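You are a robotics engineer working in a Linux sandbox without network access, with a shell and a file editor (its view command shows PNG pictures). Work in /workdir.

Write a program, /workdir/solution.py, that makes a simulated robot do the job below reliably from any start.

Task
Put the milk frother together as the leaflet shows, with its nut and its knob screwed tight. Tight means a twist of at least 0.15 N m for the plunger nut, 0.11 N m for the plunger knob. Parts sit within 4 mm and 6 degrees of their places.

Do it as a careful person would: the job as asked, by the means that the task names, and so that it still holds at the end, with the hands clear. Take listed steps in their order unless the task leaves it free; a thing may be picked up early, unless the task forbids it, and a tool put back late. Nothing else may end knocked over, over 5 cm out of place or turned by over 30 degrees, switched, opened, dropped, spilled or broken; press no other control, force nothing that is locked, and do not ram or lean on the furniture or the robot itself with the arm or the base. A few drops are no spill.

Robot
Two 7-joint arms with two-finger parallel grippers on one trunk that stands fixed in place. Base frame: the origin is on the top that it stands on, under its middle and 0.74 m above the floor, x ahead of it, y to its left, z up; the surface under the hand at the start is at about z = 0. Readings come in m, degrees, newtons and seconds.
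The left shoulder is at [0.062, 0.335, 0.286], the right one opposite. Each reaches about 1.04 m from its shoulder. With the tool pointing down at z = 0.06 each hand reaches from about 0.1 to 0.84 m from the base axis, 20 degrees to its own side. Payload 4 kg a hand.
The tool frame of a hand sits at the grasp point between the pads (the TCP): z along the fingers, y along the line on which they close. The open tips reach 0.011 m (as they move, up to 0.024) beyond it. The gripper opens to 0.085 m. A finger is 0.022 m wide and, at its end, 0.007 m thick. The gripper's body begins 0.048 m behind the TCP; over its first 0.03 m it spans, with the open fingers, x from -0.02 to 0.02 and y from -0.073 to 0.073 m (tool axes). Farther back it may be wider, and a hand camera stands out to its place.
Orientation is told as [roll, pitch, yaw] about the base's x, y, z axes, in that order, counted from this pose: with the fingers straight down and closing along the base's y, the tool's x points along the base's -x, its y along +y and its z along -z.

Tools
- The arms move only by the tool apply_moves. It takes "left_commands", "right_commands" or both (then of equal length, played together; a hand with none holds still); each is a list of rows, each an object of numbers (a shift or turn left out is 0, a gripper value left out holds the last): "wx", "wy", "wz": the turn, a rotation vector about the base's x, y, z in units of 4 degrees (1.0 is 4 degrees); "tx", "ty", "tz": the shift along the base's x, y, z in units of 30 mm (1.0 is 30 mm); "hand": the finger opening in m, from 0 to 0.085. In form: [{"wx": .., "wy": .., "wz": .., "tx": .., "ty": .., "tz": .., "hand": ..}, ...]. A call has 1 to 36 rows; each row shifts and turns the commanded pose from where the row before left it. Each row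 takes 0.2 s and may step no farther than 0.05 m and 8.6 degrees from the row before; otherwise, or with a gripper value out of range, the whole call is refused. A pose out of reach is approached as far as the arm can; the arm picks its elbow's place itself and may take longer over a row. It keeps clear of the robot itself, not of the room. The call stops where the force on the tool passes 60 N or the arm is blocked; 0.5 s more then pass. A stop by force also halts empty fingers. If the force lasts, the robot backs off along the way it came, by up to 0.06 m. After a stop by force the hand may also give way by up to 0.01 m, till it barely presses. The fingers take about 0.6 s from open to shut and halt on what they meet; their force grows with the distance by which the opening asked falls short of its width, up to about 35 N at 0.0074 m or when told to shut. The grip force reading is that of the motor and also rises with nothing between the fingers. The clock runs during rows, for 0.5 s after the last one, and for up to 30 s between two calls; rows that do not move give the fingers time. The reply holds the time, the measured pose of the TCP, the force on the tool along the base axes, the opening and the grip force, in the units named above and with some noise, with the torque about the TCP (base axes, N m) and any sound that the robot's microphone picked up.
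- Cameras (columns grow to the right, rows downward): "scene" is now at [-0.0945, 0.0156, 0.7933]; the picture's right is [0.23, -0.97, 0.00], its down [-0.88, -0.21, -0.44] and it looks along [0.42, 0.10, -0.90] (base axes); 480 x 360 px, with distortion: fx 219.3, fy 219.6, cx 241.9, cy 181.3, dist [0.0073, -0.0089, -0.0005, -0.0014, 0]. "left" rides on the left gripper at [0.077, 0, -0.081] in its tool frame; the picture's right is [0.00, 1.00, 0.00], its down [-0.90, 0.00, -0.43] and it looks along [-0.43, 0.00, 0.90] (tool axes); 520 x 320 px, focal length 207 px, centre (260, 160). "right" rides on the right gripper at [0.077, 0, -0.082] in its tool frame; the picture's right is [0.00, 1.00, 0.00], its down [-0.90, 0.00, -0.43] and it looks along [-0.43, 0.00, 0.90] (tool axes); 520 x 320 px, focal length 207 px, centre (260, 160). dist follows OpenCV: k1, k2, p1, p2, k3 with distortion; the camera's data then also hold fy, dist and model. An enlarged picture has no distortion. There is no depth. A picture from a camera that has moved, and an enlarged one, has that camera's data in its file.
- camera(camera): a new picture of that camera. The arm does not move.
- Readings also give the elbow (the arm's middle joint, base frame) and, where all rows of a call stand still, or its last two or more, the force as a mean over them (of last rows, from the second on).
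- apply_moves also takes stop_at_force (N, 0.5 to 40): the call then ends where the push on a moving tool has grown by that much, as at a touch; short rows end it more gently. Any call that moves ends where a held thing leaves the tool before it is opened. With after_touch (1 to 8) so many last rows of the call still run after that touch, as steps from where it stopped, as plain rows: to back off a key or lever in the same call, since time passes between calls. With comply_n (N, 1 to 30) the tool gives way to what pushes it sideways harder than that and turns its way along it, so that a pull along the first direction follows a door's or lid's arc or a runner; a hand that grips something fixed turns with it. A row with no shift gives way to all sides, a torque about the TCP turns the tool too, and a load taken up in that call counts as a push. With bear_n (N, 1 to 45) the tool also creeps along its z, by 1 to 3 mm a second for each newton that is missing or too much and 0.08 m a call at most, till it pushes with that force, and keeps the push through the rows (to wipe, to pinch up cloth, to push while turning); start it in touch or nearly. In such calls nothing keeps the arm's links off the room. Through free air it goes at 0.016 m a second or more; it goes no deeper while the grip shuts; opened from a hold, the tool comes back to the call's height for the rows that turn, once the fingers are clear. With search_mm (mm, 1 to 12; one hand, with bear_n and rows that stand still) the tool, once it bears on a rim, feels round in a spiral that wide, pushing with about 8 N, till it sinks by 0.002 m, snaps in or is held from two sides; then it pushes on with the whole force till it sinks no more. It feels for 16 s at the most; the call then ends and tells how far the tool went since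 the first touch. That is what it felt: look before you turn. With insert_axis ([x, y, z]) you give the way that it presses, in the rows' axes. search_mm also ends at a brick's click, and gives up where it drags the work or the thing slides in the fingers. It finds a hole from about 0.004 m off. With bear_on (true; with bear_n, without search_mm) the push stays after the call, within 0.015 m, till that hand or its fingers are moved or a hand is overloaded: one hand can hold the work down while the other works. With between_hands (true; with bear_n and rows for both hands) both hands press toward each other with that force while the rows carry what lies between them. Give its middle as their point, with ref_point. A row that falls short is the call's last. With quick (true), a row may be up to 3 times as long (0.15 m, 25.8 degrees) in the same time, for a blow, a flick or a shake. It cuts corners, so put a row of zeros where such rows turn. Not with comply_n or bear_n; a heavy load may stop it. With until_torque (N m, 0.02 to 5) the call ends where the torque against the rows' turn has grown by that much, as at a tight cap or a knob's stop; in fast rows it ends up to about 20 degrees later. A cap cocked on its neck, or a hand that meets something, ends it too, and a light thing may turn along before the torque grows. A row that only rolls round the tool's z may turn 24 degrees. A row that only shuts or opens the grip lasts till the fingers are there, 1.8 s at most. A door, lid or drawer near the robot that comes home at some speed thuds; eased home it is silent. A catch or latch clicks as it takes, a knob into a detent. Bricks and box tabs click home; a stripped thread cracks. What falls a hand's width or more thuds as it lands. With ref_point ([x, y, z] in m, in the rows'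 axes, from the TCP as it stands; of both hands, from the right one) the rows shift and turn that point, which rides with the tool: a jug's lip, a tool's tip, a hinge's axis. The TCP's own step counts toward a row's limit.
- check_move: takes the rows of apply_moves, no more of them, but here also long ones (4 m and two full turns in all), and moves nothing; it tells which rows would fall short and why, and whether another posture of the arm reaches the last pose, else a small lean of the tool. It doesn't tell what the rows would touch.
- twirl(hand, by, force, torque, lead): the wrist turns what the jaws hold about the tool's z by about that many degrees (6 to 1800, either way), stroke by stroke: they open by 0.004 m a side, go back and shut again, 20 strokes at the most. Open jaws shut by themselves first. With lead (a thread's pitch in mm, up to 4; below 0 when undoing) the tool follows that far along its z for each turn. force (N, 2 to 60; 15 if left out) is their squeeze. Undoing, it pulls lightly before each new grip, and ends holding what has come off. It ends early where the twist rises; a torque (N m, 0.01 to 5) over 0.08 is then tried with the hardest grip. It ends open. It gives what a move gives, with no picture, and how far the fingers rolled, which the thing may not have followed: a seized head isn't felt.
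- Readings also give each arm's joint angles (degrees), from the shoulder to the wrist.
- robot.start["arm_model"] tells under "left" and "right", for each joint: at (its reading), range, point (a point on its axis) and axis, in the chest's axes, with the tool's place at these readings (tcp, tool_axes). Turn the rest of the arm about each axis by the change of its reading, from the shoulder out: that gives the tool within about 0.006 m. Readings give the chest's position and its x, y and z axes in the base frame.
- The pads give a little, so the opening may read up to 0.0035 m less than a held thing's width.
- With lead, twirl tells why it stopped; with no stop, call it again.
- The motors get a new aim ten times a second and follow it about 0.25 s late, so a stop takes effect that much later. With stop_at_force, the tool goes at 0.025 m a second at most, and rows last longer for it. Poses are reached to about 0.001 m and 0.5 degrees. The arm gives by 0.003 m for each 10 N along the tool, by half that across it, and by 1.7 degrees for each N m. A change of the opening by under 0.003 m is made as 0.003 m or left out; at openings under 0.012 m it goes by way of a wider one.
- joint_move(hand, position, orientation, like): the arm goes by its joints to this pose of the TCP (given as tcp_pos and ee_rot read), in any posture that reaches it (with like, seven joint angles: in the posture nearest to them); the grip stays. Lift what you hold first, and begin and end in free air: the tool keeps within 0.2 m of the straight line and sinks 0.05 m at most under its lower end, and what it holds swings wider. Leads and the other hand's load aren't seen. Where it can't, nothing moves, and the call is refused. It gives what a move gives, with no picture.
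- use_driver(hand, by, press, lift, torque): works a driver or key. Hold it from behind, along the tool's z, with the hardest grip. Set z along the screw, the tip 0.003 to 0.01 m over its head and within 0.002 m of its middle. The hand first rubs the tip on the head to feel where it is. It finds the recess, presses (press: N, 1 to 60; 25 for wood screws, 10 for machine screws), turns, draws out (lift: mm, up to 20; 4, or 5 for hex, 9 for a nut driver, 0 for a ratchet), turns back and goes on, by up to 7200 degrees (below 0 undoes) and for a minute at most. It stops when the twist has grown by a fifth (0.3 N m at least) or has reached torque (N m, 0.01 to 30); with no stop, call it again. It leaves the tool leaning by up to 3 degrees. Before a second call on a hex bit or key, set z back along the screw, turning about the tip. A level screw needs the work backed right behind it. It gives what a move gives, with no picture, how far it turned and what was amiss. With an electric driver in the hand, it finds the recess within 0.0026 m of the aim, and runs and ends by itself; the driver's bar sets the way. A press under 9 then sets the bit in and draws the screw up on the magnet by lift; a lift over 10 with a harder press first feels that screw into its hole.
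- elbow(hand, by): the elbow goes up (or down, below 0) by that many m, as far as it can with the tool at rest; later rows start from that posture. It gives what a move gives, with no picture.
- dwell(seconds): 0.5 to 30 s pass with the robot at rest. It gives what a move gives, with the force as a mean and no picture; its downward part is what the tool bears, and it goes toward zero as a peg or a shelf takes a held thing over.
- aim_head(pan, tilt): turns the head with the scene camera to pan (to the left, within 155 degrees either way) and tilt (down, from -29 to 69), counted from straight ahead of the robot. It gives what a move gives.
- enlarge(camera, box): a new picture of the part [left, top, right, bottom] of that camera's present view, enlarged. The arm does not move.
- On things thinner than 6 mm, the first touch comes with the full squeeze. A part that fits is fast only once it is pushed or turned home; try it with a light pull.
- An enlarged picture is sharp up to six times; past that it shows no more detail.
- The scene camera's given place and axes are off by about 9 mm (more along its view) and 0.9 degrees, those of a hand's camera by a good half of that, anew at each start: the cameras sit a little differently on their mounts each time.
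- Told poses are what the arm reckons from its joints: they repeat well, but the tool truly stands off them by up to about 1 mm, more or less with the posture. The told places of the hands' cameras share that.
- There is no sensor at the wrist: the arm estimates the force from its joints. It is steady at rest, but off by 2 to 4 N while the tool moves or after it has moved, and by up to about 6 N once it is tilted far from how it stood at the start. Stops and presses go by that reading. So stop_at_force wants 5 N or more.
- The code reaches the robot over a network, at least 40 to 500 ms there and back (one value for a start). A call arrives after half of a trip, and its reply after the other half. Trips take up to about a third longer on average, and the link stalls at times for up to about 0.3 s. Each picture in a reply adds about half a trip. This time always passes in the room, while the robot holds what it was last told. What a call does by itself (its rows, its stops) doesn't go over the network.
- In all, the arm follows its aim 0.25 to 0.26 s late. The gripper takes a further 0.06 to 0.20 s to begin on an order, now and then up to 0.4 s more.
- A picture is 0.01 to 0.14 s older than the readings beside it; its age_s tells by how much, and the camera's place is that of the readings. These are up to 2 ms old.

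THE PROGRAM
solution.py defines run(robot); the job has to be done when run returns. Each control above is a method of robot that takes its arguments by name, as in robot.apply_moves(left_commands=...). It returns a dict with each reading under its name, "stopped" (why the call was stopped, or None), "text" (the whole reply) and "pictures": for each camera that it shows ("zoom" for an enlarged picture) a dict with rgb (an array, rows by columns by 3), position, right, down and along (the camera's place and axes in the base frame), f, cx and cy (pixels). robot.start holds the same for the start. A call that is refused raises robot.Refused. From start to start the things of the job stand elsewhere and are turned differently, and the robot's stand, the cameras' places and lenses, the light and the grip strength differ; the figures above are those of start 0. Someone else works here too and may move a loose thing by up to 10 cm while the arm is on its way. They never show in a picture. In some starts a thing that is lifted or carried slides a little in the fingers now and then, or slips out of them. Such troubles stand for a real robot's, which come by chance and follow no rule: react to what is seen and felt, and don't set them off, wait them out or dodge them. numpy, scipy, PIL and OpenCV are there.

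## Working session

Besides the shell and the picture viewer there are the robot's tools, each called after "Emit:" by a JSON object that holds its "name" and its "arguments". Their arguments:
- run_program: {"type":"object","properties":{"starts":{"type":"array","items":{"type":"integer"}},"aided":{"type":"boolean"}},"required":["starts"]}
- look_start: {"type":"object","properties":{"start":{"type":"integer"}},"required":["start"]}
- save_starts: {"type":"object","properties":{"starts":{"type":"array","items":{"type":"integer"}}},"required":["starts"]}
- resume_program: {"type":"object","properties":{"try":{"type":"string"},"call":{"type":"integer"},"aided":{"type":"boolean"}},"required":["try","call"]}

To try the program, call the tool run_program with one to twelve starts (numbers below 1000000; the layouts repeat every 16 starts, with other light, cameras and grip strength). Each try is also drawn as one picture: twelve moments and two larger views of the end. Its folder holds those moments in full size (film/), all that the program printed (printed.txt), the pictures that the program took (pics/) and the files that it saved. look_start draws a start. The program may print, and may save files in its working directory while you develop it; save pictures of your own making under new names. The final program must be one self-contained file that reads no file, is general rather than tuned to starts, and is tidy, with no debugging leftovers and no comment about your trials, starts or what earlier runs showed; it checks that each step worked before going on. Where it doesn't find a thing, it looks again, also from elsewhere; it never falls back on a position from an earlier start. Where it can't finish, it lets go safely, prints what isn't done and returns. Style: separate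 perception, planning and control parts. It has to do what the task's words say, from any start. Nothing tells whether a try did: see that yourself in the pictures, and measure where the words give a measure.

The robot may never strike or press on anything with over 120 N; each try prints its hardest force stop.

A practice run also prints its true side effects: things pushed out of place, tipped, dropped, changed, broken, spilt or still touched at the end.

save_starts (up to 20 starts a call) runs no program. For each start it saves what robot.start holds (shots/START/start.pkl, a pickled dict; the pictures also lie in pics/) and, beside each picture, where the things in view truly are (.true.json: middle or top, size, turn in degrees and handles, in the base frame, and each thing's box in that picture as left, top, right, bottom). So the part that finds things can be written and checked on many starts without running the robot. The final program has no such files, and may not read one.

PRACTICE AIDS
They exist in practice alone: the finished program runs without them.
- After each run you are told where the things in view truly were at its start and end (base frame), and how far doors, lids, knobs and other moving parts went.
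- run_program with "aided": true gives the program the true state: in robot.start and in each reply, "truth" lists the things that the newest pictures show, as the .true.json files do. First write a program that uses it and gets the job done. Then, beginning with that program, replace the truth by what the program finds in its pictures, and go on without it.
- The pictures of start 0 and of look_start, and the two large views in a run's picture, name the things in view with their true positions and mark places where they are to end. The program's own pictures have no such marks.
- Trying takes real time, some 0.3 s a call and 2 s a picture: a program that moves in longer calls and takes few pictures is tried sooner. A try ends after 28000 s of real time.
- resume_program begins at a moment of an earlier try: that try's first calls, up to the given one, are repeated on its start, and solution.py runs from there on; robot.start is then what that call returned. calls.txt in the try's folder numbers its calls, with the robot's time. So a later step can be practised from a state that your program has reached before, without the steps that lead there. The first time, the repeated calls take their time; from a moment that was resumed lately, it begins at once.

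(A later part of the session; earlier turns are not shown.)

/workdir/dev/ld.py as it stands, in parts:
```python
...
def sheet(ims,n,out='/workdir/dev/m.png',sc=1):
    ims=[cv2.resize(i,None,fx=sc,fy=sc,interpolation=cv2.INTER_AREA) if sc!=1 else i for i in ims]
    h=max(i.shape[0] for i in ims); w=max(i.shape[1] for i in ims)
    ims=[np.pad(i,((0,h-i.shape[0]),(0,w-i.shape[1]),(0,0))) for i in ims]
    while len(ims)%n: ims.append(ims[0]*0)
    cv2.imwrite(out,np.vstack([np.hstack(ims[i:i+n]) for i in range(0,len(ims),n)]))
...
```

Emit:
{"name": "run_program", "arguments": {"starts": [308,310,312,313,314,315,316,317,318,319,320,321], "aided": true}}

```text
start 308: the program ran to its end; ended at 1227 s after 833 calls; force stops 0; side effects: none; picture: runs/040_start308/film.png
truly, at the start (base frame, m): frother jug middle [0.329, 0.135, 0.063], turned -135.0 degrees; plunger middle [0.419, 0.179, 0.085], turned -135.0 degrees; coarse sieve middle [0.483, 0.243, 0.016], turned -135.0 degrees; fine sieve middle [0.437, 0.322, 0.016], turned 56.0 degrees; sieve spacer middle [0.365, 0.294, 0.016], turned 131.0 degrees; frother lid middle [0.275, 0.032, 0.024], turned -101.0 degrees; plunger nut middle [0.24, -0.062, 0.017], turned -123.0 degrees; plunger knob middle [0.137, -0.082, 0.013], turned 140.0 degrees; frother leaflet middle [0.514, -0.048, 0.133], turned -141.0 degrees; green board middle [0.315, 0.148, 0.005], turned -135.0 degrees
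truly, at the end (base frame, m): frother jug middle [0.329, 0.135, 0.063], turned -135.0 degrees; plunger middle [0.316, 0.149, 0.089], turned 176.0 degrees; coarse sieve middle [0.316, 0.149, 0.023], turned 150.0 degrees; fine sieve middle [0.316, 0.149, 0.045], turned -56.0 degrees; sieve spacer middle [0.316, 0.149, 0.034], turned 32.0 degrees; frother lid middle [0.316, 0.149, 0.121], turned -113.0 degrees; plunger knob middle [0.137, -0.082, 0.013], turned 140.0 degrees; frother leaflet middle [0.514, -0.048, 0.133], turned -141.0 degrees; green board middle [0.316, 0.149, 0.005], turned -135.0 degrees
Trying to put the spacer on the rod: the hand missed the spacer
Trying to screw the knob on tight: no way was found to take the knob
Trying to screw the knob on tight: no way was found to take the knob
Trying to screw the knob on tight: no way was found to take the knob
Trying to screw the knob on tight: no way was found to take the knob
Trying to screw the knob on tight: no way was found to take the knob
Trying to screw the knob on tight: no way was found to take the knob
Trying to screw the knob on tight: no way was found to take the knob
Trying to screw the knob on tight: no way was found to take the knob
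Not done: screw the knob on tight
calls 833 time 1227.4 cpu 300 MB 723

start 310: the program ran to its end; ended at 1333 s after 625 calls; force stops 0; side effects: none; picture: runs/040_start310/film.png
truly, at the start (base frame, m): frother jug middle [0.271, 0.176, 0.063], turned -77.0 degrees; plunger middle [0.32, 0.273, 0.085], turned -90.0 degrees; coarse sieve middle [0.354, 0.382, 0.016], turned 93.0 degrees; fine sieve middle [0.185, 0.39, 0.016], turned -14.0 degrees; sieve spacer middle [0.236, 0.466, 0.006], turned -40.0 degrees; frother lid middle [0.316, 0.043, 0.024], turned -90.0 degrees; plunger nut middle [0.241, 0.009, 0.017], turned -153.0 degrees; plunger knob middle [0.194, -0.094, 0.013], turned -97.0 degrees; frother leaflet middle [0.515, 0.189, 0.133], turned -91.0 degrees; green board middle [0.268, 0.178, 0.005], turned -90.0 degrees
truly, at the end (base frame, m): frother jug middle [0.271, 0.171, 0.063], turned -82.0 degrees; plunger middle [0.252, 0.169, 0.089], turned -125.0 degrees; coarse sieve middle [0.252, 0.169, 0.023], turned 46.0 degrees; frother lid middle [0.252, 0.168, 0.121], turned -64.0 degrees; plunger knob middle [0.252, 0.169, 0.166], turned 45.0 degrees; green board middle [0.268, 0.177, 0.005], turned -90.0 degrees; frother leaflet middle [0.515, 0.189, 0.133], turned -91.0 degrees
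Trying to screw the knob on tight: the knob is nowhere to be seen
The frother is put together.
calls 625 time 1332.5 cpu 149 MB 405

start 312: the program ran to its end; ended at 1007 s after 567 calls; force stops 0; side effects: none; picture: runs/040_start312/film.png
truly, at the start (base frame, m): frother jug middle [0.329, 0.135, 0.063], turned -135.0 degrees; plunger middle [0.419, 0.179, 0.085], turned -135.0 degrees; coarse sieve middle [0.483, 0.243, 0.016], turned -135.0 degrees; fine sieve middle [0.373, 0.331, 0.016], turned -163.0 degrees; sieve spacer middle [0.158, 0.006, 0.016], turned -11.0 degrees; frother lid middle [0.281, -0.007, 0.024], turned 137.0 degrees; plunger nut middle [0.142, -0.092, 0.007], turned 25.0 degrees; plunger knob middle [0.219, -0.128, 0.013], turned 50.0 degrees; frother leaflet middle [0.502, -0.015, 0.133], turned -137.0 degrees; green board middle [0.315, 0.148, 0.005], turned -135.0 degrees
truly, at the end (base frame, m): frother jug middle [0.333, 0.132, 0.063], turned -160.0 degrees; plunger middle [0.327, 0.15, 0.089], turned 79.0 degrees; coarse sieve middle [0.328, 0.15, 0.023], turned 57.0 degrees; fine sieve middle [0.327, 0.15, 0.045], turned 31.0 degrees; frother lid middle [0.327, 0.15, 0.121], turned 81.0 degrees; plunger knob middle [0.327, 0.15, 0.166], turned -87.0 degrees; green board middle [0.316, 0.149, 0.005], turned -135.0 degrees; frother leaflet middle [0.502, -0.015, 0.133], turned -137.0 degrees
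Trying to put the fine sieve on the rod: the hand missed the fine sieve
The frother is put together.
calls 567 time 1007.4 cpu 106 MB 397

start 313: the program ran to its end; ended at 1248 s after 597 calls; force stops 0; side effects: none; picture: runs/040_start313/film.png
truly, at the start (base frame, m): frother jug middle [0.324, 0.115, 0.063], turned -133.0 degrees; plunger middle [0.409, 0.17, 0.085], turned -9.0 degrees; coarse sieve middle [0.617, 0.272, 0.006], turned -42.0 degrees; fine sieve middle [0.482, 0.329, 0.012], turned -118.0 degrees; sieve spacer middle [0.302, -0.029, 0.006], turned -42.0 degrees; frother lid middle [0.254, 0.019, 0.024], turned -135.0 degrees; plunger nut middle [0.167, -0.056, 0.013], turned 132.0 degrees; plunger knob middle [0.216, 0.162, 0.023], turned 20.0 degrees; frother leaflet middle [0.505, -0.006, 0.133], turned -135.0 degrees; green board middle [0.315, 0.148, 0.005], turned -135.0 degrees
truly, at the end (base frame, m): frother jug middle [0.328, 0.117, 0.063], turned -154.0 degrees; plunger middle [0.321, 0.135, 0.089], turned 40.0 degrees; coarse sieve middle [0.322, 0.134, 0.023], turned -36.0 degrees; fine sieve middle [0.322, 0.134, 0.045], turned -175.0 degrees; sieve spacer middle [0.321, 0.134, 0.034], turned -17.0 degrees; frother lid middle [0.321, 0.134, 0.121], turned -124.0 degrees; plunger knob middle [0.321, 0.135, 0.166], turned 169.0 degrees; green board middle [0.316, 0.149, 0.005], turned -135.0 degrees; frother leaflet middle [0.505, -0.006, 0.133], turned -135.0 degrees
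Trying to put the nut on the rod: the hand missed the nut
Trying to put the lid on: the left arm was stopped: stopped in row 6 (left hand): the held thing left the tool; the commanded pose is now the measured one
Trying to put the lid on: the left arm was stopped: stopped in row 7 (left hand): the held thing left the tool; the commanded pose is now the measured one
The frother is put together.
calls 597 time 1248.0 cpu 121 MB 384

start 314: the program ran to its end; ended at 1323 s after 645 calls; force stops 0; side effects: none; picture: runs/040_start314/film.png
truly, at the start (base frame, m): frother jug middle [0.303, 0.175, 0.063], turned 85.0 degrees; plunger middle [0.419, 0.25, 0.085], turned -135.0 degrees; coarse sieve middle [0.483, 0.313, 0.016], turned -135.0 degrees; fine sieve middle [0.409, 0.387, 0.016], turned -135.0 degrees; sieve spacer middle [0.578, 0.41, 0.006], turned -152.0 degrees; frother lid middle [0.178, 0.013, 0.021], turned 38.0 degrees; plunger nut middle [0.077, 0.062, 0.007], turned 102.0 degrees; plunger knob middle [0.129, 0.124, 0.023], turned 31.0 degrees; frother leaflet middle [0.536, 0.042, 0.133], turned -131.0 degrees; green board middle [0.315, 0.219, 0.005], turned -135.0 degrees
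truly, at the end (base frame, m): frother jug middle [0.31, 0.206, 0.063], turned 48.0 degrees; plunger middle [0.322, 0.193, 0.089], turned 147.0 degrees; coarse sieve middle [0.323, 0.194, 0.023], turned 102.0 degrees; fine sieve middle [0.323, 0.194, 0.045], turned 78.0 degrees; sieve spacer middle [0.322, 0.194, 0.034], turned 44.0 degrees; frother lid middle [0.323, 0.194, 0.121], turned 90.0 degrees; plunger knob middle [0.322, 0.193, 0.166], turned 76.0 degrees; green board middle [0.316, 0.22, 0.005], turned -135.0 degrees; frother leaflet middle [0.536, 0.042, 0.133], turned -131.0 degrees
Trying to put the plunger back into the jug: the left arm was stopped: stopped in row 6 (left hand): the held thing left the tool; the commanded pose is now the measured one
Trying to put the lid on: the right arm was stopped: stopped (right hand): the arm was blocked (forearm on something outside); the commanded pose is now the measured one
the right arm was stopped: stopped in row 3 (right hand): the arm was blocked (forearm on something outside); the commanded pose is now the measured one
The frother is put together.
calls 645 time 1323.1 cpu 102 MB 398

start 315: the program ran to its end; ended at 1056 s after 537 calls; force stops 0; side effects: none; picture: runs/040_start315/film.png
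truly, at the start (base frame, m): frother jug middle [0.259, 0.206, 0.063], turned 23.0 degrees; plunger middle [0.32, 0.323, 0.085], turned -90.0 degrees; coarse sieve middle [0.32, 0.413, 0.016], turned -90.0 degrees; fine sieve middle [0.211, 0.384, 0.016], turned -177.0 degrees; sieve spacer middle [0.39, 0.404, 0.006], turned 21.0 degrees; frother lid middle [0.328, 0.046, 0.024], turned 167.0 degrees; plunger nut middle [0.237, -0.01, 0.013], turned -91.0 degrees; plunger knob middle [0.211, 0.06, 0.023], turned 9.0 degrees; frother leaflet middle [0.533, 0.264, 0.133], turned -86.0 degrees; green board middle [0.268, 0.228, 0.005], turned -90.0 degrees
truly, at the end (base frame, m): frother jug middle [0.262, 0.215, 0.063], turned 11.0 degrees; plunger middle [0.264, 0.198, 0.089], turned 87.0 degrees; coarse sieve middle [0.265, 0.198, 0.023], turned 124.0 degrees; fine sieve middle [0.265, 0.198, 0.045], turned 94.0 degrees; sieve spacer middle [0.265, 0.198, 0.034], turned -176.0 degrees; frother lid middle [0.266, 0.198, 0.121], turned 154.0 degrees; plunger knob middle [0.264, 0.198, 0.166], turned 83.0 degrees; green board middle [0.268, 0.229, 0.005], turned -90.0 degrees; frother leaflet middle [0.533, 0.264, 0.133], turned -86.0 degrees
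The frother is put together.
calls 537 time 1055.5 cpu 78 MB 397

start 316: the program ran to its end; ended at 997 s after 550 calls; force stops 0; side effects: none; picture: runs/040_start316/film.png
truly, at the start (base frame, m): frother jug middle [0.336, 0.129, 0.063], turned -135.0 degrees; plunger middle [0.419, 0.179, 0.085], turned -135.0 degrees; coarse sieve middle [0.483, 0.243, 0.016], turned -135.0 degrees; fine sieve middle [0.433, 0.367, 0.014], turned -16.0 degrees; sieve spacer middle [0.205, 0.098, 0.016], turned -158.0 degrees; frother lid middle [0.275, 0.011, 0.024], turned 30.0 degrees; plunger nut middle [0.294, 0.236, 0.017], turned -144.0 degrees; plunger knob middle [0.134, -0.095, 0.013], turned -11.0 degrees; frother leaflet middle [0.513, 0.003, 0.133], turned -134.0 degrees; green board middle [0.315, 0.148, 0.005], turned -135.0 degrees
truly, at the end (base frame, m): frother jug middle [0.338, 0.128, 0.063], turned -145.0 degrees; plunger middle [0.328, 0.142, 0.089], turned 35.0 degrees; coarse sieve middle [0.328, 0.142, 0.023], turned 35.0 degrees; fine sieve middle [0.329, 0.143, 0.045], turned 103.0 degrees; frother lid middle [0.328, 0.143, 0.121], turned 34.0 degrees; plunger nut middle [0.328, 0.142, 0.058], turned 58.0 degrees; plunger knob middle [0.328, 0.142, 0.166], turned 60.0 degrees; green board middle [0.316, 0.148, 0.005], turned -135.0 degrees; frother leaflet middle [0.513, 0.003, 0.133], turned -134.0 degrees
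Trying to put the fine sieve on the rod: the hand missed the fine sieve
The frother is put together.
calls 550 time 997.2 cpu 107 MB 394

start 317: the program ran to its end; ended at 1030 s after 534 calls; force stops 0; side effects: none; picture: runs/040_start317/film.png
truly, at the start (base frame, m): frother jug middle [0.287, 0.178, 0.063], turned -90.0 degrees; plunger middle [0.32, 0.273, 0.085], turned -90.0 degrees; coarse sieve middle [0.35, 0.365, 0.016], turned -59.0 degrees; fine sieve middle [0.22, 0.334, 0.016], turned 180.0 degrees; frother lid middle [0.296, 0.066, 0.024], turned -73.0 degrees; plunger nut middle [0.222, -0.017, 0.017], turned 88.0 degrees; plunger knob middle [0.433, 0.071, 0.014], turned 48.0 degrees; frother leaflet middle [0.532, 0.197, 0.133], turned -85.0 degrees; green board middle [0.268, 0.178, 0.005], turned -90.0 degrees
truly, at the end (base frame, m): frother jug middle [0.291, 0.177, 0.063], turned -104.0 degrees; plunger middle [0.273, 0.182, 0.089], turned -134.0 degrees; coarse sieve middle [0.274, 0.182, 0.023], turned -41.0 degrees; fine sieve middle [0.274, 0.182, 0.045], turned -112.0 degrees; frother lid middle [0.274, 0.182, 0.121], turned -72.0 degrees; plunger knob middle [0.273, 0.182, 0.166], turned -118.0 degrees; green board middle [0.268, 0.178, 0.005], turned -90.0 degrees; frother leaflet middle [0.532, 0.197, 0.133], turned -85.0 degrees
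The frother is put together.
calls 534 time 1029.5 cpu 92 MB 372

start 318: the program ran to its end; ended at 992 s after 545 calls; force stops 0; side effects: none; picture: runs/040_start318/film.png
truly, at the start (base frame, m): frother jug middle [0.32, 0.142, 0.063], turned 169.0 degrees; plunger middle [0.425, 0.258, 0.085], turned -35.0 degrees; coarse sieve middle [0.488, 0.368, 0.006], turned -140.0 degrees; fine sieve middle [0.336, 0.289, 0.016], turned 71.0 degrees; frother lid middle [0.244, 0.015, 0.024], turned -126.0 degrees; plunger nut middle [0.212, -0.067, 0.017], turned -168.0 degrees; plunger knob middle [0.156, 0.04, 0.023], turned 50.0 degrees; frother leaflet middle [0.515, -0.016, 0.133], turned -143.0 degrees; green board middle [0.284, 0.153, 0.005], turned -126.0 degrees
truly, at the end (base frame, m): frother jug middle [0.317, 0.152, 0.063], turned 153.0 degrees; plunger middle [0.327, 0.17, 0.089], turned -34.0 degrees; coarse sieve middle [0.327, 0.17, 0.023], turned -179.0 degrees; fine sieve middle [0.327, 0.17, 0.045], turned 93.0 degrees; frother lid middle [0.327, 0.17, 0.121], turned -170.0 degrees; plunger knob middle [0.327, 0.17, 0.166], turned -152.0 degrees; green board middle [0.285, 0.153, 0.005], turned -126.0 degrees; frother leaflet middle [0.515, -0.016, 0.133], turned -143.0 degrees
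Trying to put the coarse sieve on the rod: the hand missed the coarse sieve
The frother is put together.
calls 544 time 991.6 cpu 95 MB 392

start 319: the program ran to its end; ended at 1159 s after 597 calls; force stops 0; side effects: none; picture: runs/040_start319/film.png
truly, at the start (base frame, m): frother jug middle [0.329, 0.135, 0.063], turned -135.0 degrees; plunger middle [0.419, 0.179, 0.085], turned -135.0 degrees; coarse sieve middle [0.483, 0.243, 0.016], turned -135.0 degrees; fine sieve middle [0.453, 0.346, 0.014], turned 124.0 degrees; sieve spacer middle [0.288, 0.217, 0.016], turned 2.0 degrees; frother lid middle [0.237, -0.033, 0.024], turned 41.0 degrees; plunger nut middle [0.214, 0.069, 0.017], turned 26.0 degrees; plunger knob middle [0.296, 0.042, 0.023], turned -83.0 degrees; frother leaflet middle [0.498, -0.013, 0.133], turned -132.0 degrees; green board middle [0.315, 0.148, 0.005], turned -135.0 degrees
truly, at the end (base frame, m): frother jug middle [0.327, 0.138, 0.063], turned -145.0 degrees; plunger middle [0.317, 0.155, 0.089], turned -68.0 degrees; coarse sieve middle [0.316, 0.155, 0.023], turned -92.0 degrees; fine sieve middle [0.316, 0.155, 0.045], turned -166.0 degrees; sieve spacer middle [0.316, 0.155, 0.034], turned 88.0 degrees; frother lid middle [0.316, 0.154, 0.121], turned -3.0 degrees; plunger nut middle [0.317, 0.155, 0.058], turned 113.0 degrees; plunger knob middle [0.317, 0.155, 0.166], turned 99.0 degrees; green board middle [0.316, 0.149, 0.005], turned -135.0 degrees; frother leaflet middle [0.498, -0.013, 0.133], turned -132.0 degrees
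Trying to put the plunger into the jug: the left arm was stopped: stopped in row 10 (left hand): the held thing left the tool; the commanded pose is now the measured one
Trying to put the fine sieve on the rod: the hand missed the fine sieve
Trying to put the lid on: the right arm was stopped: stopped in row 5 (right hand): the held thing left the tool; the commanded pose is now the measured one
The frother is put together.
calls 597 time 1159.4 cpu 120 MB 412

start 320: the program ran to its end; ended at 1122 s after 541 calls; force stops 0; side effects: none; picture: runs/040_start320/film.png
truly, at the start (base frame, m): frother jug middle [0.329, 0.206, 0.063], turned -135.0 degrees; plunger middle [0.379, 0.293, 0.085], turned 24.0 degrees; coarse sieve middle [0.483, 0.313, 0.016], turned -135.0 degrees; fine sieve middle [0.393, 0.421, 0.016], turned -129.0 degrees; sieve spacer middle [0.528, 0.252, 0.008], turned -124.0 degrees; frother lid middle [0.182, 0.036, 0.024], turned 24.0 degrees; plunger nut middle [0.411, 0.156, 0.013], turned -89.0 degrees; plunger knob middle [0.078, 0.059, 0.013], turned -72.0 degrees; frother leaflet middle [0.523, 0.076, 0.133], turned -134.0 degrees; green board middle [0.315, 0.219, 0.005], turned -135.0 degrees
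truly, at the end (base frame, m): frother jug middle [0.331, 0.21, 0.063], turned -151.0 degrees; plunger middle [0.323, 0.227, 0.089], turned 164.0 degrees; coarse sieve middle [0.323, 0.227, 0.023], turned 20.0 degrees; fine sieve middle [0.324, 0.227, 0.045], turned -9.0 degrees; sieve spacer middle [0.323, 0.226, 0.034], turned -45.0 degrees; frother lid middle [0.323, 0.227, 0.121], turned 67.0 degrees; plunger nut middle [0.323, 0.227, 0.058], turned 57.0 degrees; plunger knob middle [0.323, 0.227, 0.166], turned 137.0 degrees; green board middle [0.316, 0.219, 0.005], turned -135.0 degrees; frother leaflet middle [0.523, 0.076, 0.133], turned -134.0 degrees
The frother is put together.
calls 541 time 1121.6 cpu 101 MB 367

start 321: the program ran to its end; ended at 1170 s after 551 calls; force stops 0; side effects: none; picture: runs/040_start321/film.png
truly, at the start (base frame, m): frother jug middle [0.237, 0.028, 0.063], turned -90.0 degrees; plunger middle [0.27, 0.123, 0.085], turned -90.0 degrees; coarse sieve middle [0.27, 0.213, 0.016], turned -90.0 degrees; fine sieve middle [0.216, 0.343, 0.006], turned -129.0 degrees; sieve spacer middle [0.352, 0.042, 0.006], turned 83.0 degrees; frother lid middle [0.289, -0.207, 0.023], turned -51.0 degrees; plunger nut middle [0.153, -0.113, 0.017], turned -35.0 degrees; plunger knob middle [0.186, -0.258, 0.013], turned -11.0 degrees; frother leaflet middle [0.502, 0.059, 0.133], turned -93.0 degrees; green board middle [0.218, 0.028, 0.005], turned -90.0 degrees
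truly, at the end (base frame, m): frother jug middle [0.242, 0.021, 0.063], turned -104.0 degrees; plunger middle [0.224, 0.025, 0.089], turned -141.0 degrees; coarse sieve middle [0.224, 0.025, 0.023], turned -141.0 degrees; fine sieve middle [0.224, 0.024, 0.045], turned -172.0 degrees; sieve spacer middle [0.224, 0.024, 0.034], turned 31.0 degrees; frother lid middle [0.224, 0.026, 0.121], turned -9.0 degrees; plunger nut middle [0.224, 0.025, 0.058], turned -86.0 degrees; plunger knob middle [0.224, 0.025, 0.166], turned 93.0 degrees; green board middle [0.218, 0.028, 0.005], turned -90.0 degrees; frother leaflet middle [0.502, 0.059, 0.133], turned -93.0 degrees
The frother is put together.
calls 551 time 1169.8 cpu 95 MB 354
```

```bash
cd /workdir; python3 dev/tight.py '040*' | cut -c1-170; n=$(grep -n "attempt screw the knob" runs/040_start308/trace.txt | cut -d: -f1); sed -n "$n,$((n+60))p" runs/040_start308/trace.txt | sed -E 's/ +/ /g' | cut -c1-210
```

```text
040_start308 grip 36.6 nut rel 37 plunger 51 F 22 z -0.031  0/0 3/-2 25/1 35/15 37/38 37/51
040_start310 grip 30.4 nut rel 41 plunger 62 F 24 z -0.031  0/0 0/-2 25/-2 36/9 37/14 40/34 41/40 41/62 | knob rel 15 plunger 17 F 23 z 0.077  0/0 15/17
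040_start312 grip 29.5 nut rel 39 plunger 52 F 22 z -0.031  0/0 2/-3 23/1 31/11 37/30 39/52 | knob rel 14 plunger 60 F 24 z 0.077  0/0 13/30 14/60
040_start313 grip 39.5 nut rel 35 plunger 61 F 23 z -0.031  0/0 0/-2 19/3 29/17 33/38 35/61 | knob rel 14 plunger 30 F 22 z 0.077  0/0 14/30
040_start314 grip 25.5 nut rel 40 plunger 45 F 22 z -0.031  0/0 23/2 35/4 39/24 40/45 | knob rel 15 plunger 124 F 20 z 0.077  0/0 15/10 15/35 15/63 15/93 15/124
040_start315 grip 29.5 nut rel 35 plunger 56 F 23 z -0.031  0/0 1/-2 26/-2 34/8 35/32 35/56 | knob rel 19 plunger 58 F 24 z 0.077  0/0 19/24 19/58
040_start316 grip 39.5 nut rel 39 plunger 55 F 25 z -0.031  0/0 5/-1 26/3 34/20 36/42 39/55 | knob rel 15 plunger 29 F 23 z 0.077  0/0 15/29
040_start317 grip 33.9 nut rel 37 plunger 63 F 25 z -0.031  0/0 -4/0 18/2 31/13 34/32 36/42 37/63 | knob rel 15 plunger 25 F 24 z 0.077  0/0 15/25
040_start318 grip 34.5 nut rel 38 plunger 56 F 23 z -0.031  0/0 1/-2 24/-2 30/15 36/34 38/56 | knob rel 15 plunger 28 F 22 z 0.077  0/0 15/28
040_start319 grip 44.4 nut rel 28 plunger 63 F 23 z -0.031  0/0 -3/-1 15/4 23/20 26/42 28/63 | knob rel 14 plunger 28 F 23 z 0.077  0/0 14/28
040_start320 grip 44.5 nut rel 36 plunger 56 F 23 z -0.031  0/0 3/-2 23/3 30/20 33/34 36/56 | knob rel 14 plunger 31 F 20 z 0.077  0/0 14/31
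040_start321 grip 41.4 nut rel 41 plunger 48 F 24 z -0.031  0/0 4/-1 28/-1 34/5 37/27 41/48 | knob rel 13 plunger 32 F 23 z 0.077  0/0 13/32
 433 797.4 > attempt screw the knob on tight .
 433 797.4 > screw_knob
 433 797.4 > fit knob .
 433 797.4 > pick knob (left, right)
 433 797.4 > approach knob (left, right)
 433 797.4 > glance . [317.3 150.6 0. ] 0.45
 434 797.4 leads {'jug': [(1.0, [316, 150])], 'knob': [(0.5, [360, -90]), (0.37, [132, -82])]}
 434 797.4 > glance . [508.3 341.5 0. ] 0.45
 435 797.4 leads {'jug': [(1.0, [316, 150])], 'knob': [(0.5, [360, -90]), (0.37, [132, -82])]}
 435 797.4 > glance . [126.4 -40.3 0. ] 0.45
 436 797.4 leads {'jug': [(1.0, [316, 150])], 'knob': [(0.54, [359, -89]), (0.37, [132, -82])]}
 436 797.4 start reach the knob Plan(right 69 [ 71. 23. 0. 101. 32. 75. 50.])
 437 806.5 . swing right [322.9 -52.9 240. ] tilt 145.0 -> None | at [322.4 -52.8 239.6] tilt 145.4 open 0.0343 grip 0.0 F [ 0.7 -0.8 1.6] Tz 0.07 q [ 70. 23. -1. 101. 32. 75. 50.]
 438 807.8 . grip right 0.05 -> None | at [322.4 -52.7 239.5] tilt 145.4 open 0.0503 grip 0.0 F [ 0.7 -0.7 1.7] Tz 0.07 q [ 70. 23. -1. 101. 32. 75. 50.]
 438 807.8 > glance . [360.3 -90.4 0. ] 0.3
 439 807.8 leads {'jug': [(1.0, [316, 150])], 'knob': [(0.37, [132, -82]), (0.35, [142, -34])]}
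 439 807.8 > glance . [317.3 150.6 0. ] 0.45
 440 807.8 leads {'jug': [(1.0, [316, 150])], 'knob': [(0.48, [358, -90]), (0.37, [132, -82])]}
 440 807.8 > glance . [508.3 341.5 0. ] 0.45
 441 807.8 leads {'jug': [(1.0, [316, 150])], 'knob': [(0.48, [358, -90]), (0.37, [132, -82])]}
 441 807.8 > glance . [126.4 -40.3 0. ] 0.45
 442 807.8 leads {'jug': [(1.0, [316, 150])], 'knob': [(0.53, [359, -89]), (0.37, [132, -82])]}
 442 807.8 start reach the knob Plan(right 62 [ 71. 23. 0. 101. 32. 75. 50.])
 443 812.6 . go right [320.9 -52.9 240. ] tilt 145.0 -> None | at [321.4 -52.7 240.4] tilt 144.7 open 0.0503 grip 0.0 F [ 1.2 -1. -0.1] Tz -0.04 q [ 71. 23. -1. 101. 33. 76. 49.]
 443 812.6 . swing right [320.9 -52.9 240. ] tilt 145.0 -> None | at [321.4 -52.7 240.4] tilt 144.7 open 0.0503 grip 0.0 F [ 1.2 -1. -0.1] Tz -0.04 q [ 71. 23. -1. 101. 33. 76. 49.]
 444 813.5 . grip right 0.05 -> None | at [321.4 -52.6 240.4] tilt 144.7 open 0.0503 grip 0.1 F [ 1.1 -1. 0. ] Tz -0.03 q [ 71. 23. -1. 101. 33. 76. 49.]
 444 813.5 > glance . [358.3 -90.4 0. ] 0.3
 445 813.5 leads {'jug': [(1.0, [316, 150])], 'knob': [(0.37, [132, -82]), (0.35, [142, -34])]}
 445 813.5 > glance . [317.3 150.6 0. ] 0.45
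 446 813.5 leads {'jug': [(1.0, [316, 150])], 'knob': [(0.51, [358, -88]), (0.37, [132, -82])]}
 446 813.5 > glance . [508.3 341.5 0. ] 0.45
 447 813.5 leads {'jug': [(1.0, [316, 150])], 'knob': [(0.51, [358, -88]), (0.37, [132, -82])]}
 447 813.5 > glance . [126.4 -40.3 0. ] 0.45
 448 813.5 leads {'jug': [(1.0, [316, 150])], 'knob': [(0.53, [359, -89]), (0.37, [132, -82])]}
 448 813.5 start reach the knob Plan(right 60 [ 71. 23. 0. 101. 32. 75. 50.])
 449 818.3 . go right [320.9 -50.9 240. ] tilt 145.0 -> None | at [321.3 -51.7 240.4] tilt 145.0 open 0.0503 grip 0.1 F [-0.5 -1.5 -1.2] Tz 0.07 q [ 70. 24. -1. 101. 32. 76. 50.]
 449 818.3 . swing right [320.9 -50.9 240. ] tilt 145.0 -> None | at [321.3 -51.7 240.4] tilt 145.0 open 0.0503 grip 0.1 F [-0.5 -1.5 -1.2] Tz 0.07 q [ 70. 24. -1. 101. 32. 76. 50.]
 450 819.2 . grip right 0.05 -> None | at [321.3 -51.6 240.4] tilt 145.0 open 0.0503 grip 0.0 F [-0.5 -1.5 -1.2] Tz 0.08 q [ 70. 24. -1. 101. 32. 76. 50.]
 450 819.2 > glance . [358.3 -88.4 0. ] 0.3
 451 819.2 leads {'jug': [(1.0, [316, 150])], 'knob': [(0.37, [132, -82]), (0.35, [142, -34])]}
 451 819.2 > glance . [317.3 150.6 0. ] 0.45
 452 819.2 leads {'jug': [(1.0, [316, 150])], 'knob': [(0.54, [360, -90]), (0.37, [132, -82])]}
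 452 819.2 > glance . [508.3 341.5 0. ] 0.45
 453 819.2 leads {'jug': [(1.0, [316, 150])], 'knob': [(0.54, [360, -90]), (0.37, [132, -82])]}
 453 819.2 > glance . [126.4 -40.3 0. ] 0.45
 454 819.2 leads {'jug': [(1.0, [316, 150])], 'knob': [(0.55, [359, -89]), (0.37, [132, -82])]}
 454 819.2 start reach the knob Plan(right 64 [ 74. 26. 0. 100. 35. 79. 46.])
 455 823.8 . go right [317.7 -47.7 240. ] tilt 140.0 -> None | at [317.5 -46.7 240.2] tilt 140.0 open 0.0503 grip 0.0 F [-0.4 -5. -0.4] Tz 0.24 q [ 74. 26. -1. 100. 35. 79. 45.]
 455 823.8 . swing right [317.7 -47.7 240. ] tilt 140.0 -> None | at [317.5 -46.7 240.2] tilt 140.0 open 0.0503 grip 0.0 F [-0.4 -5. -0.4] Tz 0.24 q [ 74. 26. -1. 100. 35. 79. 45.]
 456 824.7 . grip right 0.05 -> None | at [317.5 -46.8 240.2] tilt 140.0 open 0.0503 grip 0.0 F [-0.3 -4.9 -0.5] Tz 0.23 q [ 74. 26. -1. 100. 35. 79. 45.]
 456 824.7 > glance . [360.3 -90.4 0. ] 0.3
 457 824.7 leads {'jug': [(1.0, [316, 150])], 'knob': [(0.37, [132, -82]), (0.35, [142, -34])]}
 457 824.7 > glance . [317.3 150.6 0. ] 0.45
 458 824.7 leads {'jug': [(1.0, [316, 150])], 'knob': [(0.5, [360, -88]), (0.37, [132, -82])]}
 458 824.7 > glance . [508.3 341.5 0. ] 0.45
 459 824.7 leads {'jug': [(1.0, [316, 150])], 'knob': [(0.5, [360, -88]), (0.37, [132, -82])]}
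 459 824.7 > glance . [126.4 -40.3 0. ] 0.45
 460 824.7 leads {'jug': [(1.0, [316, 150])], 'knob': [(0.51, [359, -89]), (0.37, [132, -82])]}
 460 824.7 start reach the knob Plan(right 62 [ 74. 26. 0. 100. 35. 79. 46.])
 461 829.2 . go right [317.7 -45.7 240. ] tilt 140.0 -> None | at [317.4 -46.5 239.7] tilt 140.3 open 0.0503 grip 0.1 F [-0.8 -2.8 1. ] Tz 0.13 q [ 74. 26. -1. 100. 35. 79. 46.]
 461 829.2 . swing right [317.7 -45.7 240. ] tilt 140.0 -> None | at [317.4 -46.5 239.7] tilt 140.3 open 0.0503 grip 0.1 F [-0.8 -2.8 1. ] Tz 0.13 q [ 74. 26. -1. 100. 35. 79. 46.]
```

```bash
cd /workdir && n=$(grep -n "blocked" runs/040_start314/trace.txt | head -1| cut -d: -f1); sed -n "$((n-22)),$((n+26))p" runs/040_start314/trace.txt | grep -v leads | sed -E 's/ +/ /g' | cut -c1-210; ls runs/040_start314/film
```

```text
 366 762.5 > see_rod left [320.5 173.6 14. ]
 367 762.5 standing rod end [320.7 172.8 14. ] moved [ 0.1 -0.9 0. ] score 0.74 truth centre [0.323, 0.173, 0.089] yaw 150.0
 367 762.5 < see_rod -> [320.7 172.8 14. ] cpu 0.1
 367 762.5 < see_rod_in_jug -> [320.7 172.8 14. ] cpu 0.1
 367 762.5 < in_place -> True cpu 0.1
 367 762.5 < attempt -> True cpu 10.8
 367 762.5 > attempt put the lid on .
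 367 762.5 > fit lid .
 367 762.5 > pick lid (left, right)
 367 762.5 > approach lid (left, right)
 367 762.5 start reach the lid Plan(right 3 [ 71. 13. 0. 105. 0. 62. 109.])
 368 767.5 . swing right [181.7 20.6 240. ] tilt 180.0 -> None | at [181.7 20.6 239.7] tilt 179.8 open 0.0120 grip 0.1 F [-0.7 -0.4 -2.7] Tz 0.07 q [ 70. 13. -1. 105. 0. 62. 109.]
 369 769.0 . grip right 0.044 -> None | at [182.1 20.6 240. ] tilt 179.8 open 0.0440 grip 0.1 F [-0.7 -0.4 -2.7] Tz 0.05 q [ 70. 13. -1. 105. 0. 62. 109.]
 369 769.0 > glance . [181.7 20.6 0. ] 0.3
 371 771.7 . go right [181.7 20.6 124.5] tilt 180.0 -> None | at [181.2 20.6 124.6] tilt 179.8 open 0.0440 grip 0.1 F [-0.1 0.7 -0.4] Tz -0.06 q [ 70. 23. -1. 116. 1. 41. 109.]
 371 771.7 > inspect right lid
 372 771.7 lying lid [181.5 16.4 7.9] tilt 13.8 score 0.65 truth centre [0.178, 0.013, 0.021] yaw 39.0
 372 771.7 < inspect -> True cpu 0.3
 373 775.3 . go right [181.2 20.6 240. ] tilt 179.8 -> None | at [181.2 20.2 240.5] tilt 179.9 open 0.0440 grip 0.1 F [ 0.4 -1.3 -1. ] Tz 0.05 q [ 68. 13. -3. 105. 1. 62. 108.]
 373 775.3 < rest right array(646, 4) -> Plan(right 3 [ 10. 6. 0. 90. 0. 84. 110.]) cpu 0.2
 373 775.3 start make room Plan(right 3 [ 10. 6. 0. 90. 0. 84. 110.])
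 374 779.7 ! stopped: stopped (right hand): the arm was blocked (forearm on something outside); the commanded pose is now the measured one | z 0.3462 F [-1.3, 1.2, -2.2] []
 374 779.7 TROUBLE the right arm was stopped: stopped (right hand): the arm was blocked (forearm on something outside); the commanded pose is now the measured one
 374 779.7 TROUBLE the right arm was stopped: stopped (right hand): the arm was blocked (forearm on something outside); the commanded pose is now the measured one
 374 779.7 TROUBLE the right arm was stopped: stopped (right hand): the arm was blocked (forearm on something outside); the commanded pose is now the measured one
 374 779.7 TROUBLE the right arm was stopped: stopped (right hand): the arm was blocked (forearm on something outside); the commanded pose is now the measured one
 374 779.7 > let_go
 374 779.7 < rest left array(34, 4) -> Plan(left 1 [ 10. -4. 0. 112. 0. 72. 50.]) cpu 0.2
 374 779.7 start rest Plan(left 1 [ 10. -4. 0. 112. 0. 72. 50.])
 375 781.5 . swing left [325.9 283. 300. ] tilt 180.0 -> None | at [325.9 283.1 300.5] tilt 179.6 open 0.0180 grip 0.0 F [-0.2 -0.3 0.2] Tz 0.01 q [ 9. -4. -1. 112. -0. 72. 50.]
 375 781.5 < rest right array(34, 4) -> Plan(right 0 [ 10. 6. 0. 90. 0. 84. 110.]) cpu 0.2
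 375 781.5 start rest Plan(right 0 [ 10. 6. 0. 90. 0. 84. 110.])
 376 783.0 ! stopped: stopped in row 3 (right hand): the arm was blocked (forearm on something outside); the commanded pose is now the measured one | z 0.3464 F [0.3, 2.2, -1.6] []
 376 783.0 TROUBLE the right arm was stopped: stopped in row 3 (right hand): the arm was blocked (forearm on something outside); the commanded pose is now the measured one
 376 783.0 TROUBLE the right arm was stopped: stopped in row 3 (right hand): the arm was blocked (forearm on something outside); the commanded pose is now the measured one
 376 783.0 > fit lid .
 376 783.0 > pick lid (left, right)
 376 783.0 > approach lid (left, right)
 376 783.0 start reach the lid Plan(left 4 [ 83. 15. 0. 103. 12. 70. -11.])
 377 788.5 . swing left [160. -4. 240.] tilt 166.2 -> None | at [159.9 -4. 240.1] tilt 165.9 open 0.0180 grip 0.0 F [-0.2 2.7 -0.1] Tz -0.06 q [ 80. 16. -3. 103. 12. 70. -12.]
 378 789.8 . grip left 0.044 -> None | at [159.8 -4. 240. ] tilt 165.9 open 0.0440 grip 0.2 F [-0.2 2.8 -0.1] Tz -0.08 q [ 80. 16. -3. 103. 12. 70. -12.]
 378 789.8 > glance . [181.5 16.4 7.9] 0.3
 380 792.5 . go left [160. -4. 128.8] tilt 166.2 -> None | at [160.1 -3.9 128.2] tilt 166.3 open 0.0440 grip 0.0 F [-0.8 0.4 0.7] Tz 0.13 q [ 82. 25. -1. 114. 15. 50. -17.]
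 380 792.5 > inspect left lid
 381 792.5 lying lid [179.6 15.7 7.5] tilt 13.8 score 0.57 truth centre [0.178, 0.013, 0.021] yaw 39.0
 381 792.5 < inspect -> True cpu 0.3
 381 792.5 < approach -> (left, Plan(left 1 [ 83. 16. 0. 103. 12. 70. -28.])) cpu 2.4
00_0s.png
01_38s.png
02_92s.png
03_141s.png
04_197s.png
05_318s.png
06_442s.png
07_693s.png
08_812s.png
09_952s.png
10_1173s.png
11_1323s.png
```

View /workdir/runs/040_start314/film.png

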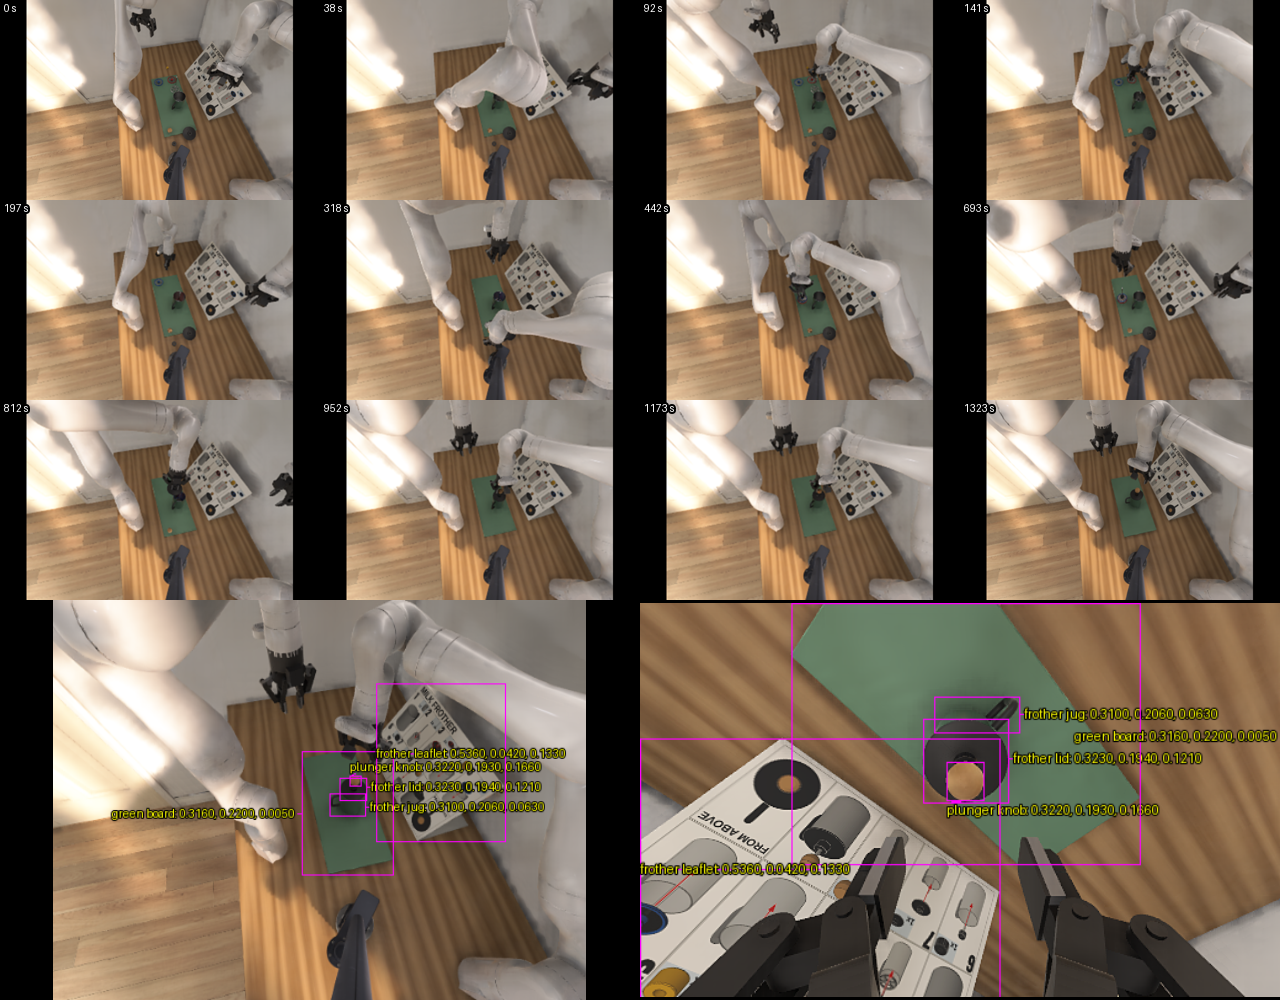

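```bash
cd /workdir && grep -l "something outside" runs/*/printed.txt; grep -E "swing right|go right" runs/040_start314/trace.txt | awk '$1>376 && $1<420' | sed -E 's/ +/ /g' | cut -c1-200 | head; for r in runs/0[34]*; do k=$(echo $r | sed 's/.*start//'); [ $((k%16)) = 10 ] && [ -f $r/trace.txt ] && echo $r $(grep -E "start (make room|rest) Plan\(right" $r/trace.txt | sed -E 's/.*Plan\(right//; s/ +/ /g' | tr '\n' ' ' | cut -c1-400); done; cat > /tmp/v3.py <<'E'
exec(open('/workdir/dev/ld.py').read())
sheet([cv2.imread(f'/workdir/runs/040_start314/pics/000_{c}.png') for c in('scene','right','left')]+[cv2.imread('/workdir/runs/040_start314/pics/003_zoom.png')],2,sc=1.5)
E
python3 /tmp/v3.py
```

```text
runs/004_start1/printed.txt
runs/040_start314/printed.txt
 405 841.5 . swing right [131.7 126.6 240. ] tilt 180.0 -> None | at [131.6 126.6 240. ] tilt 179.8 open 0.0440 grip 0.1 F [-0.3 1.6 -2. ] Tz 0.05 q [79. 24. -3. 88. 1. 68. 98.]
 408 845.7 . go right [131.7 126.6 123. ] tilt 180.0 -> None | at [131.8 126. 123.1] tilt 179.9 open 0.0500 grip 0.0 F [ 0. 0.9 -2.8] Tz -0.01 q [79. 33. -2. 99. 1. 49. 98.]
 412 854.1 . go right [130.7 125.4 53. ] tilt 180.0 -> None | at [130.8 126.1 53.6] tilt 179.7 open 0.0500 grip 0.0 F [ 0.9 1. -1.3] Tz 0.03 q [ 80. 40. -1. 102. 1. 38. 98.]
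 415 861.8 . go right [130.7 125.4 240. ] tilt 180.0 -> None | at [131. 124.9 239.2] tilt 179.9 open 0.0295 grip 24.6 F [-1.7 0.4 -2.3] Tz -0.04 q [80. 24. -1. 89. 1. 67. 98.]
 418 871.6 . swing right [273.6 149.9 274. ] tilt 179.9 -> None | at [274.1 149.9 274.2] tilt 179.9 open 0.0295 grip 24.4 F [ 0.7 0.2 -2.4] Tz 0.03 q [66. 31. -0. 70. 0. 79. 9.]
runs/031_start74 2 [ 30. -6. 0. 102. 0. 84. 90.]) 3 [ 50. 6. 0. 90. 0. 84. 130.]) 1 [ 50. -6. 0. 102. 0. 84. 130.]) 1 [50. 6. 0. 90. 0. 84. 70.])
runs/032_start58 1 [ 30. 6. 0. 90. 0. 84. 150.]) 3 [ 50. 6. 0. 90. 0. 84. 130.]) 0 [ 50. 6. 0. 90. 0. 84. 130.]) 0 [ 50. 6. 0. 90. 0. 84. 130.]) 0 [ 50. 6. 0. 90. 0. 84. 130.]) 0 [ 50. 6. 0. 90. 0. 84. 130.]) 0 [ 50. 6. 0. 90. 0. 84. 130.]) 0 [ 50. 6. 0. 90. 0. 84. 130.])
runs/033_start58 2 [ 30. 6. 0. 90. 0. 84. 150.]) 3 [ 50. 6. 0. 90. 0. 84. 130.]) 2 [ 50. 8. 0. 99. 0. 73. -50.]) 3 [ 50. -6. 0. 102. 0. 84. -110.])
runs/033_start90 2 [ 30. -6. 0. 102. 0. 84. 150.]) 3 [ 50. 6. 0. 90. 0. 84. 130.]) 2 [ 50. 6. 0. 90. 0. 84. 130.]) 2 [ 50. -6. 0. 102. 0. 84. -50.]) 0 [ 50. -6. 0. 102. 0. 84. -50.])
runs/036_start138 2 [ 30. 6. 0. 90. -0. 84. 150.]) 3 [ 10. 6. 0. 90. -0. 84. 110.]) 2 [ 30. 8. 0. 99. -0. 73. -30.]) 4 [ 10. 6. 0. 90. -0. 84. 110.])
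runs/040_start314 1 [ 30. 6. 0. 90. 0. 84. 150.]) 2 [ 30. 8. 0. 99. 0. 73. 150.]) 2 [ 30. 8. 0. 99. 0. 73. -30.]) 4 [ 30. 6. 0. 90. 0. 84. 150.]) 0 [ 30. 6. 0. 90. 0. 84. 150.]) 3 [ 10. 6. 0. 90. 0. 84. 110.]) 0 [ 10. 6. 0. 90. 0. 84. 110.])
```

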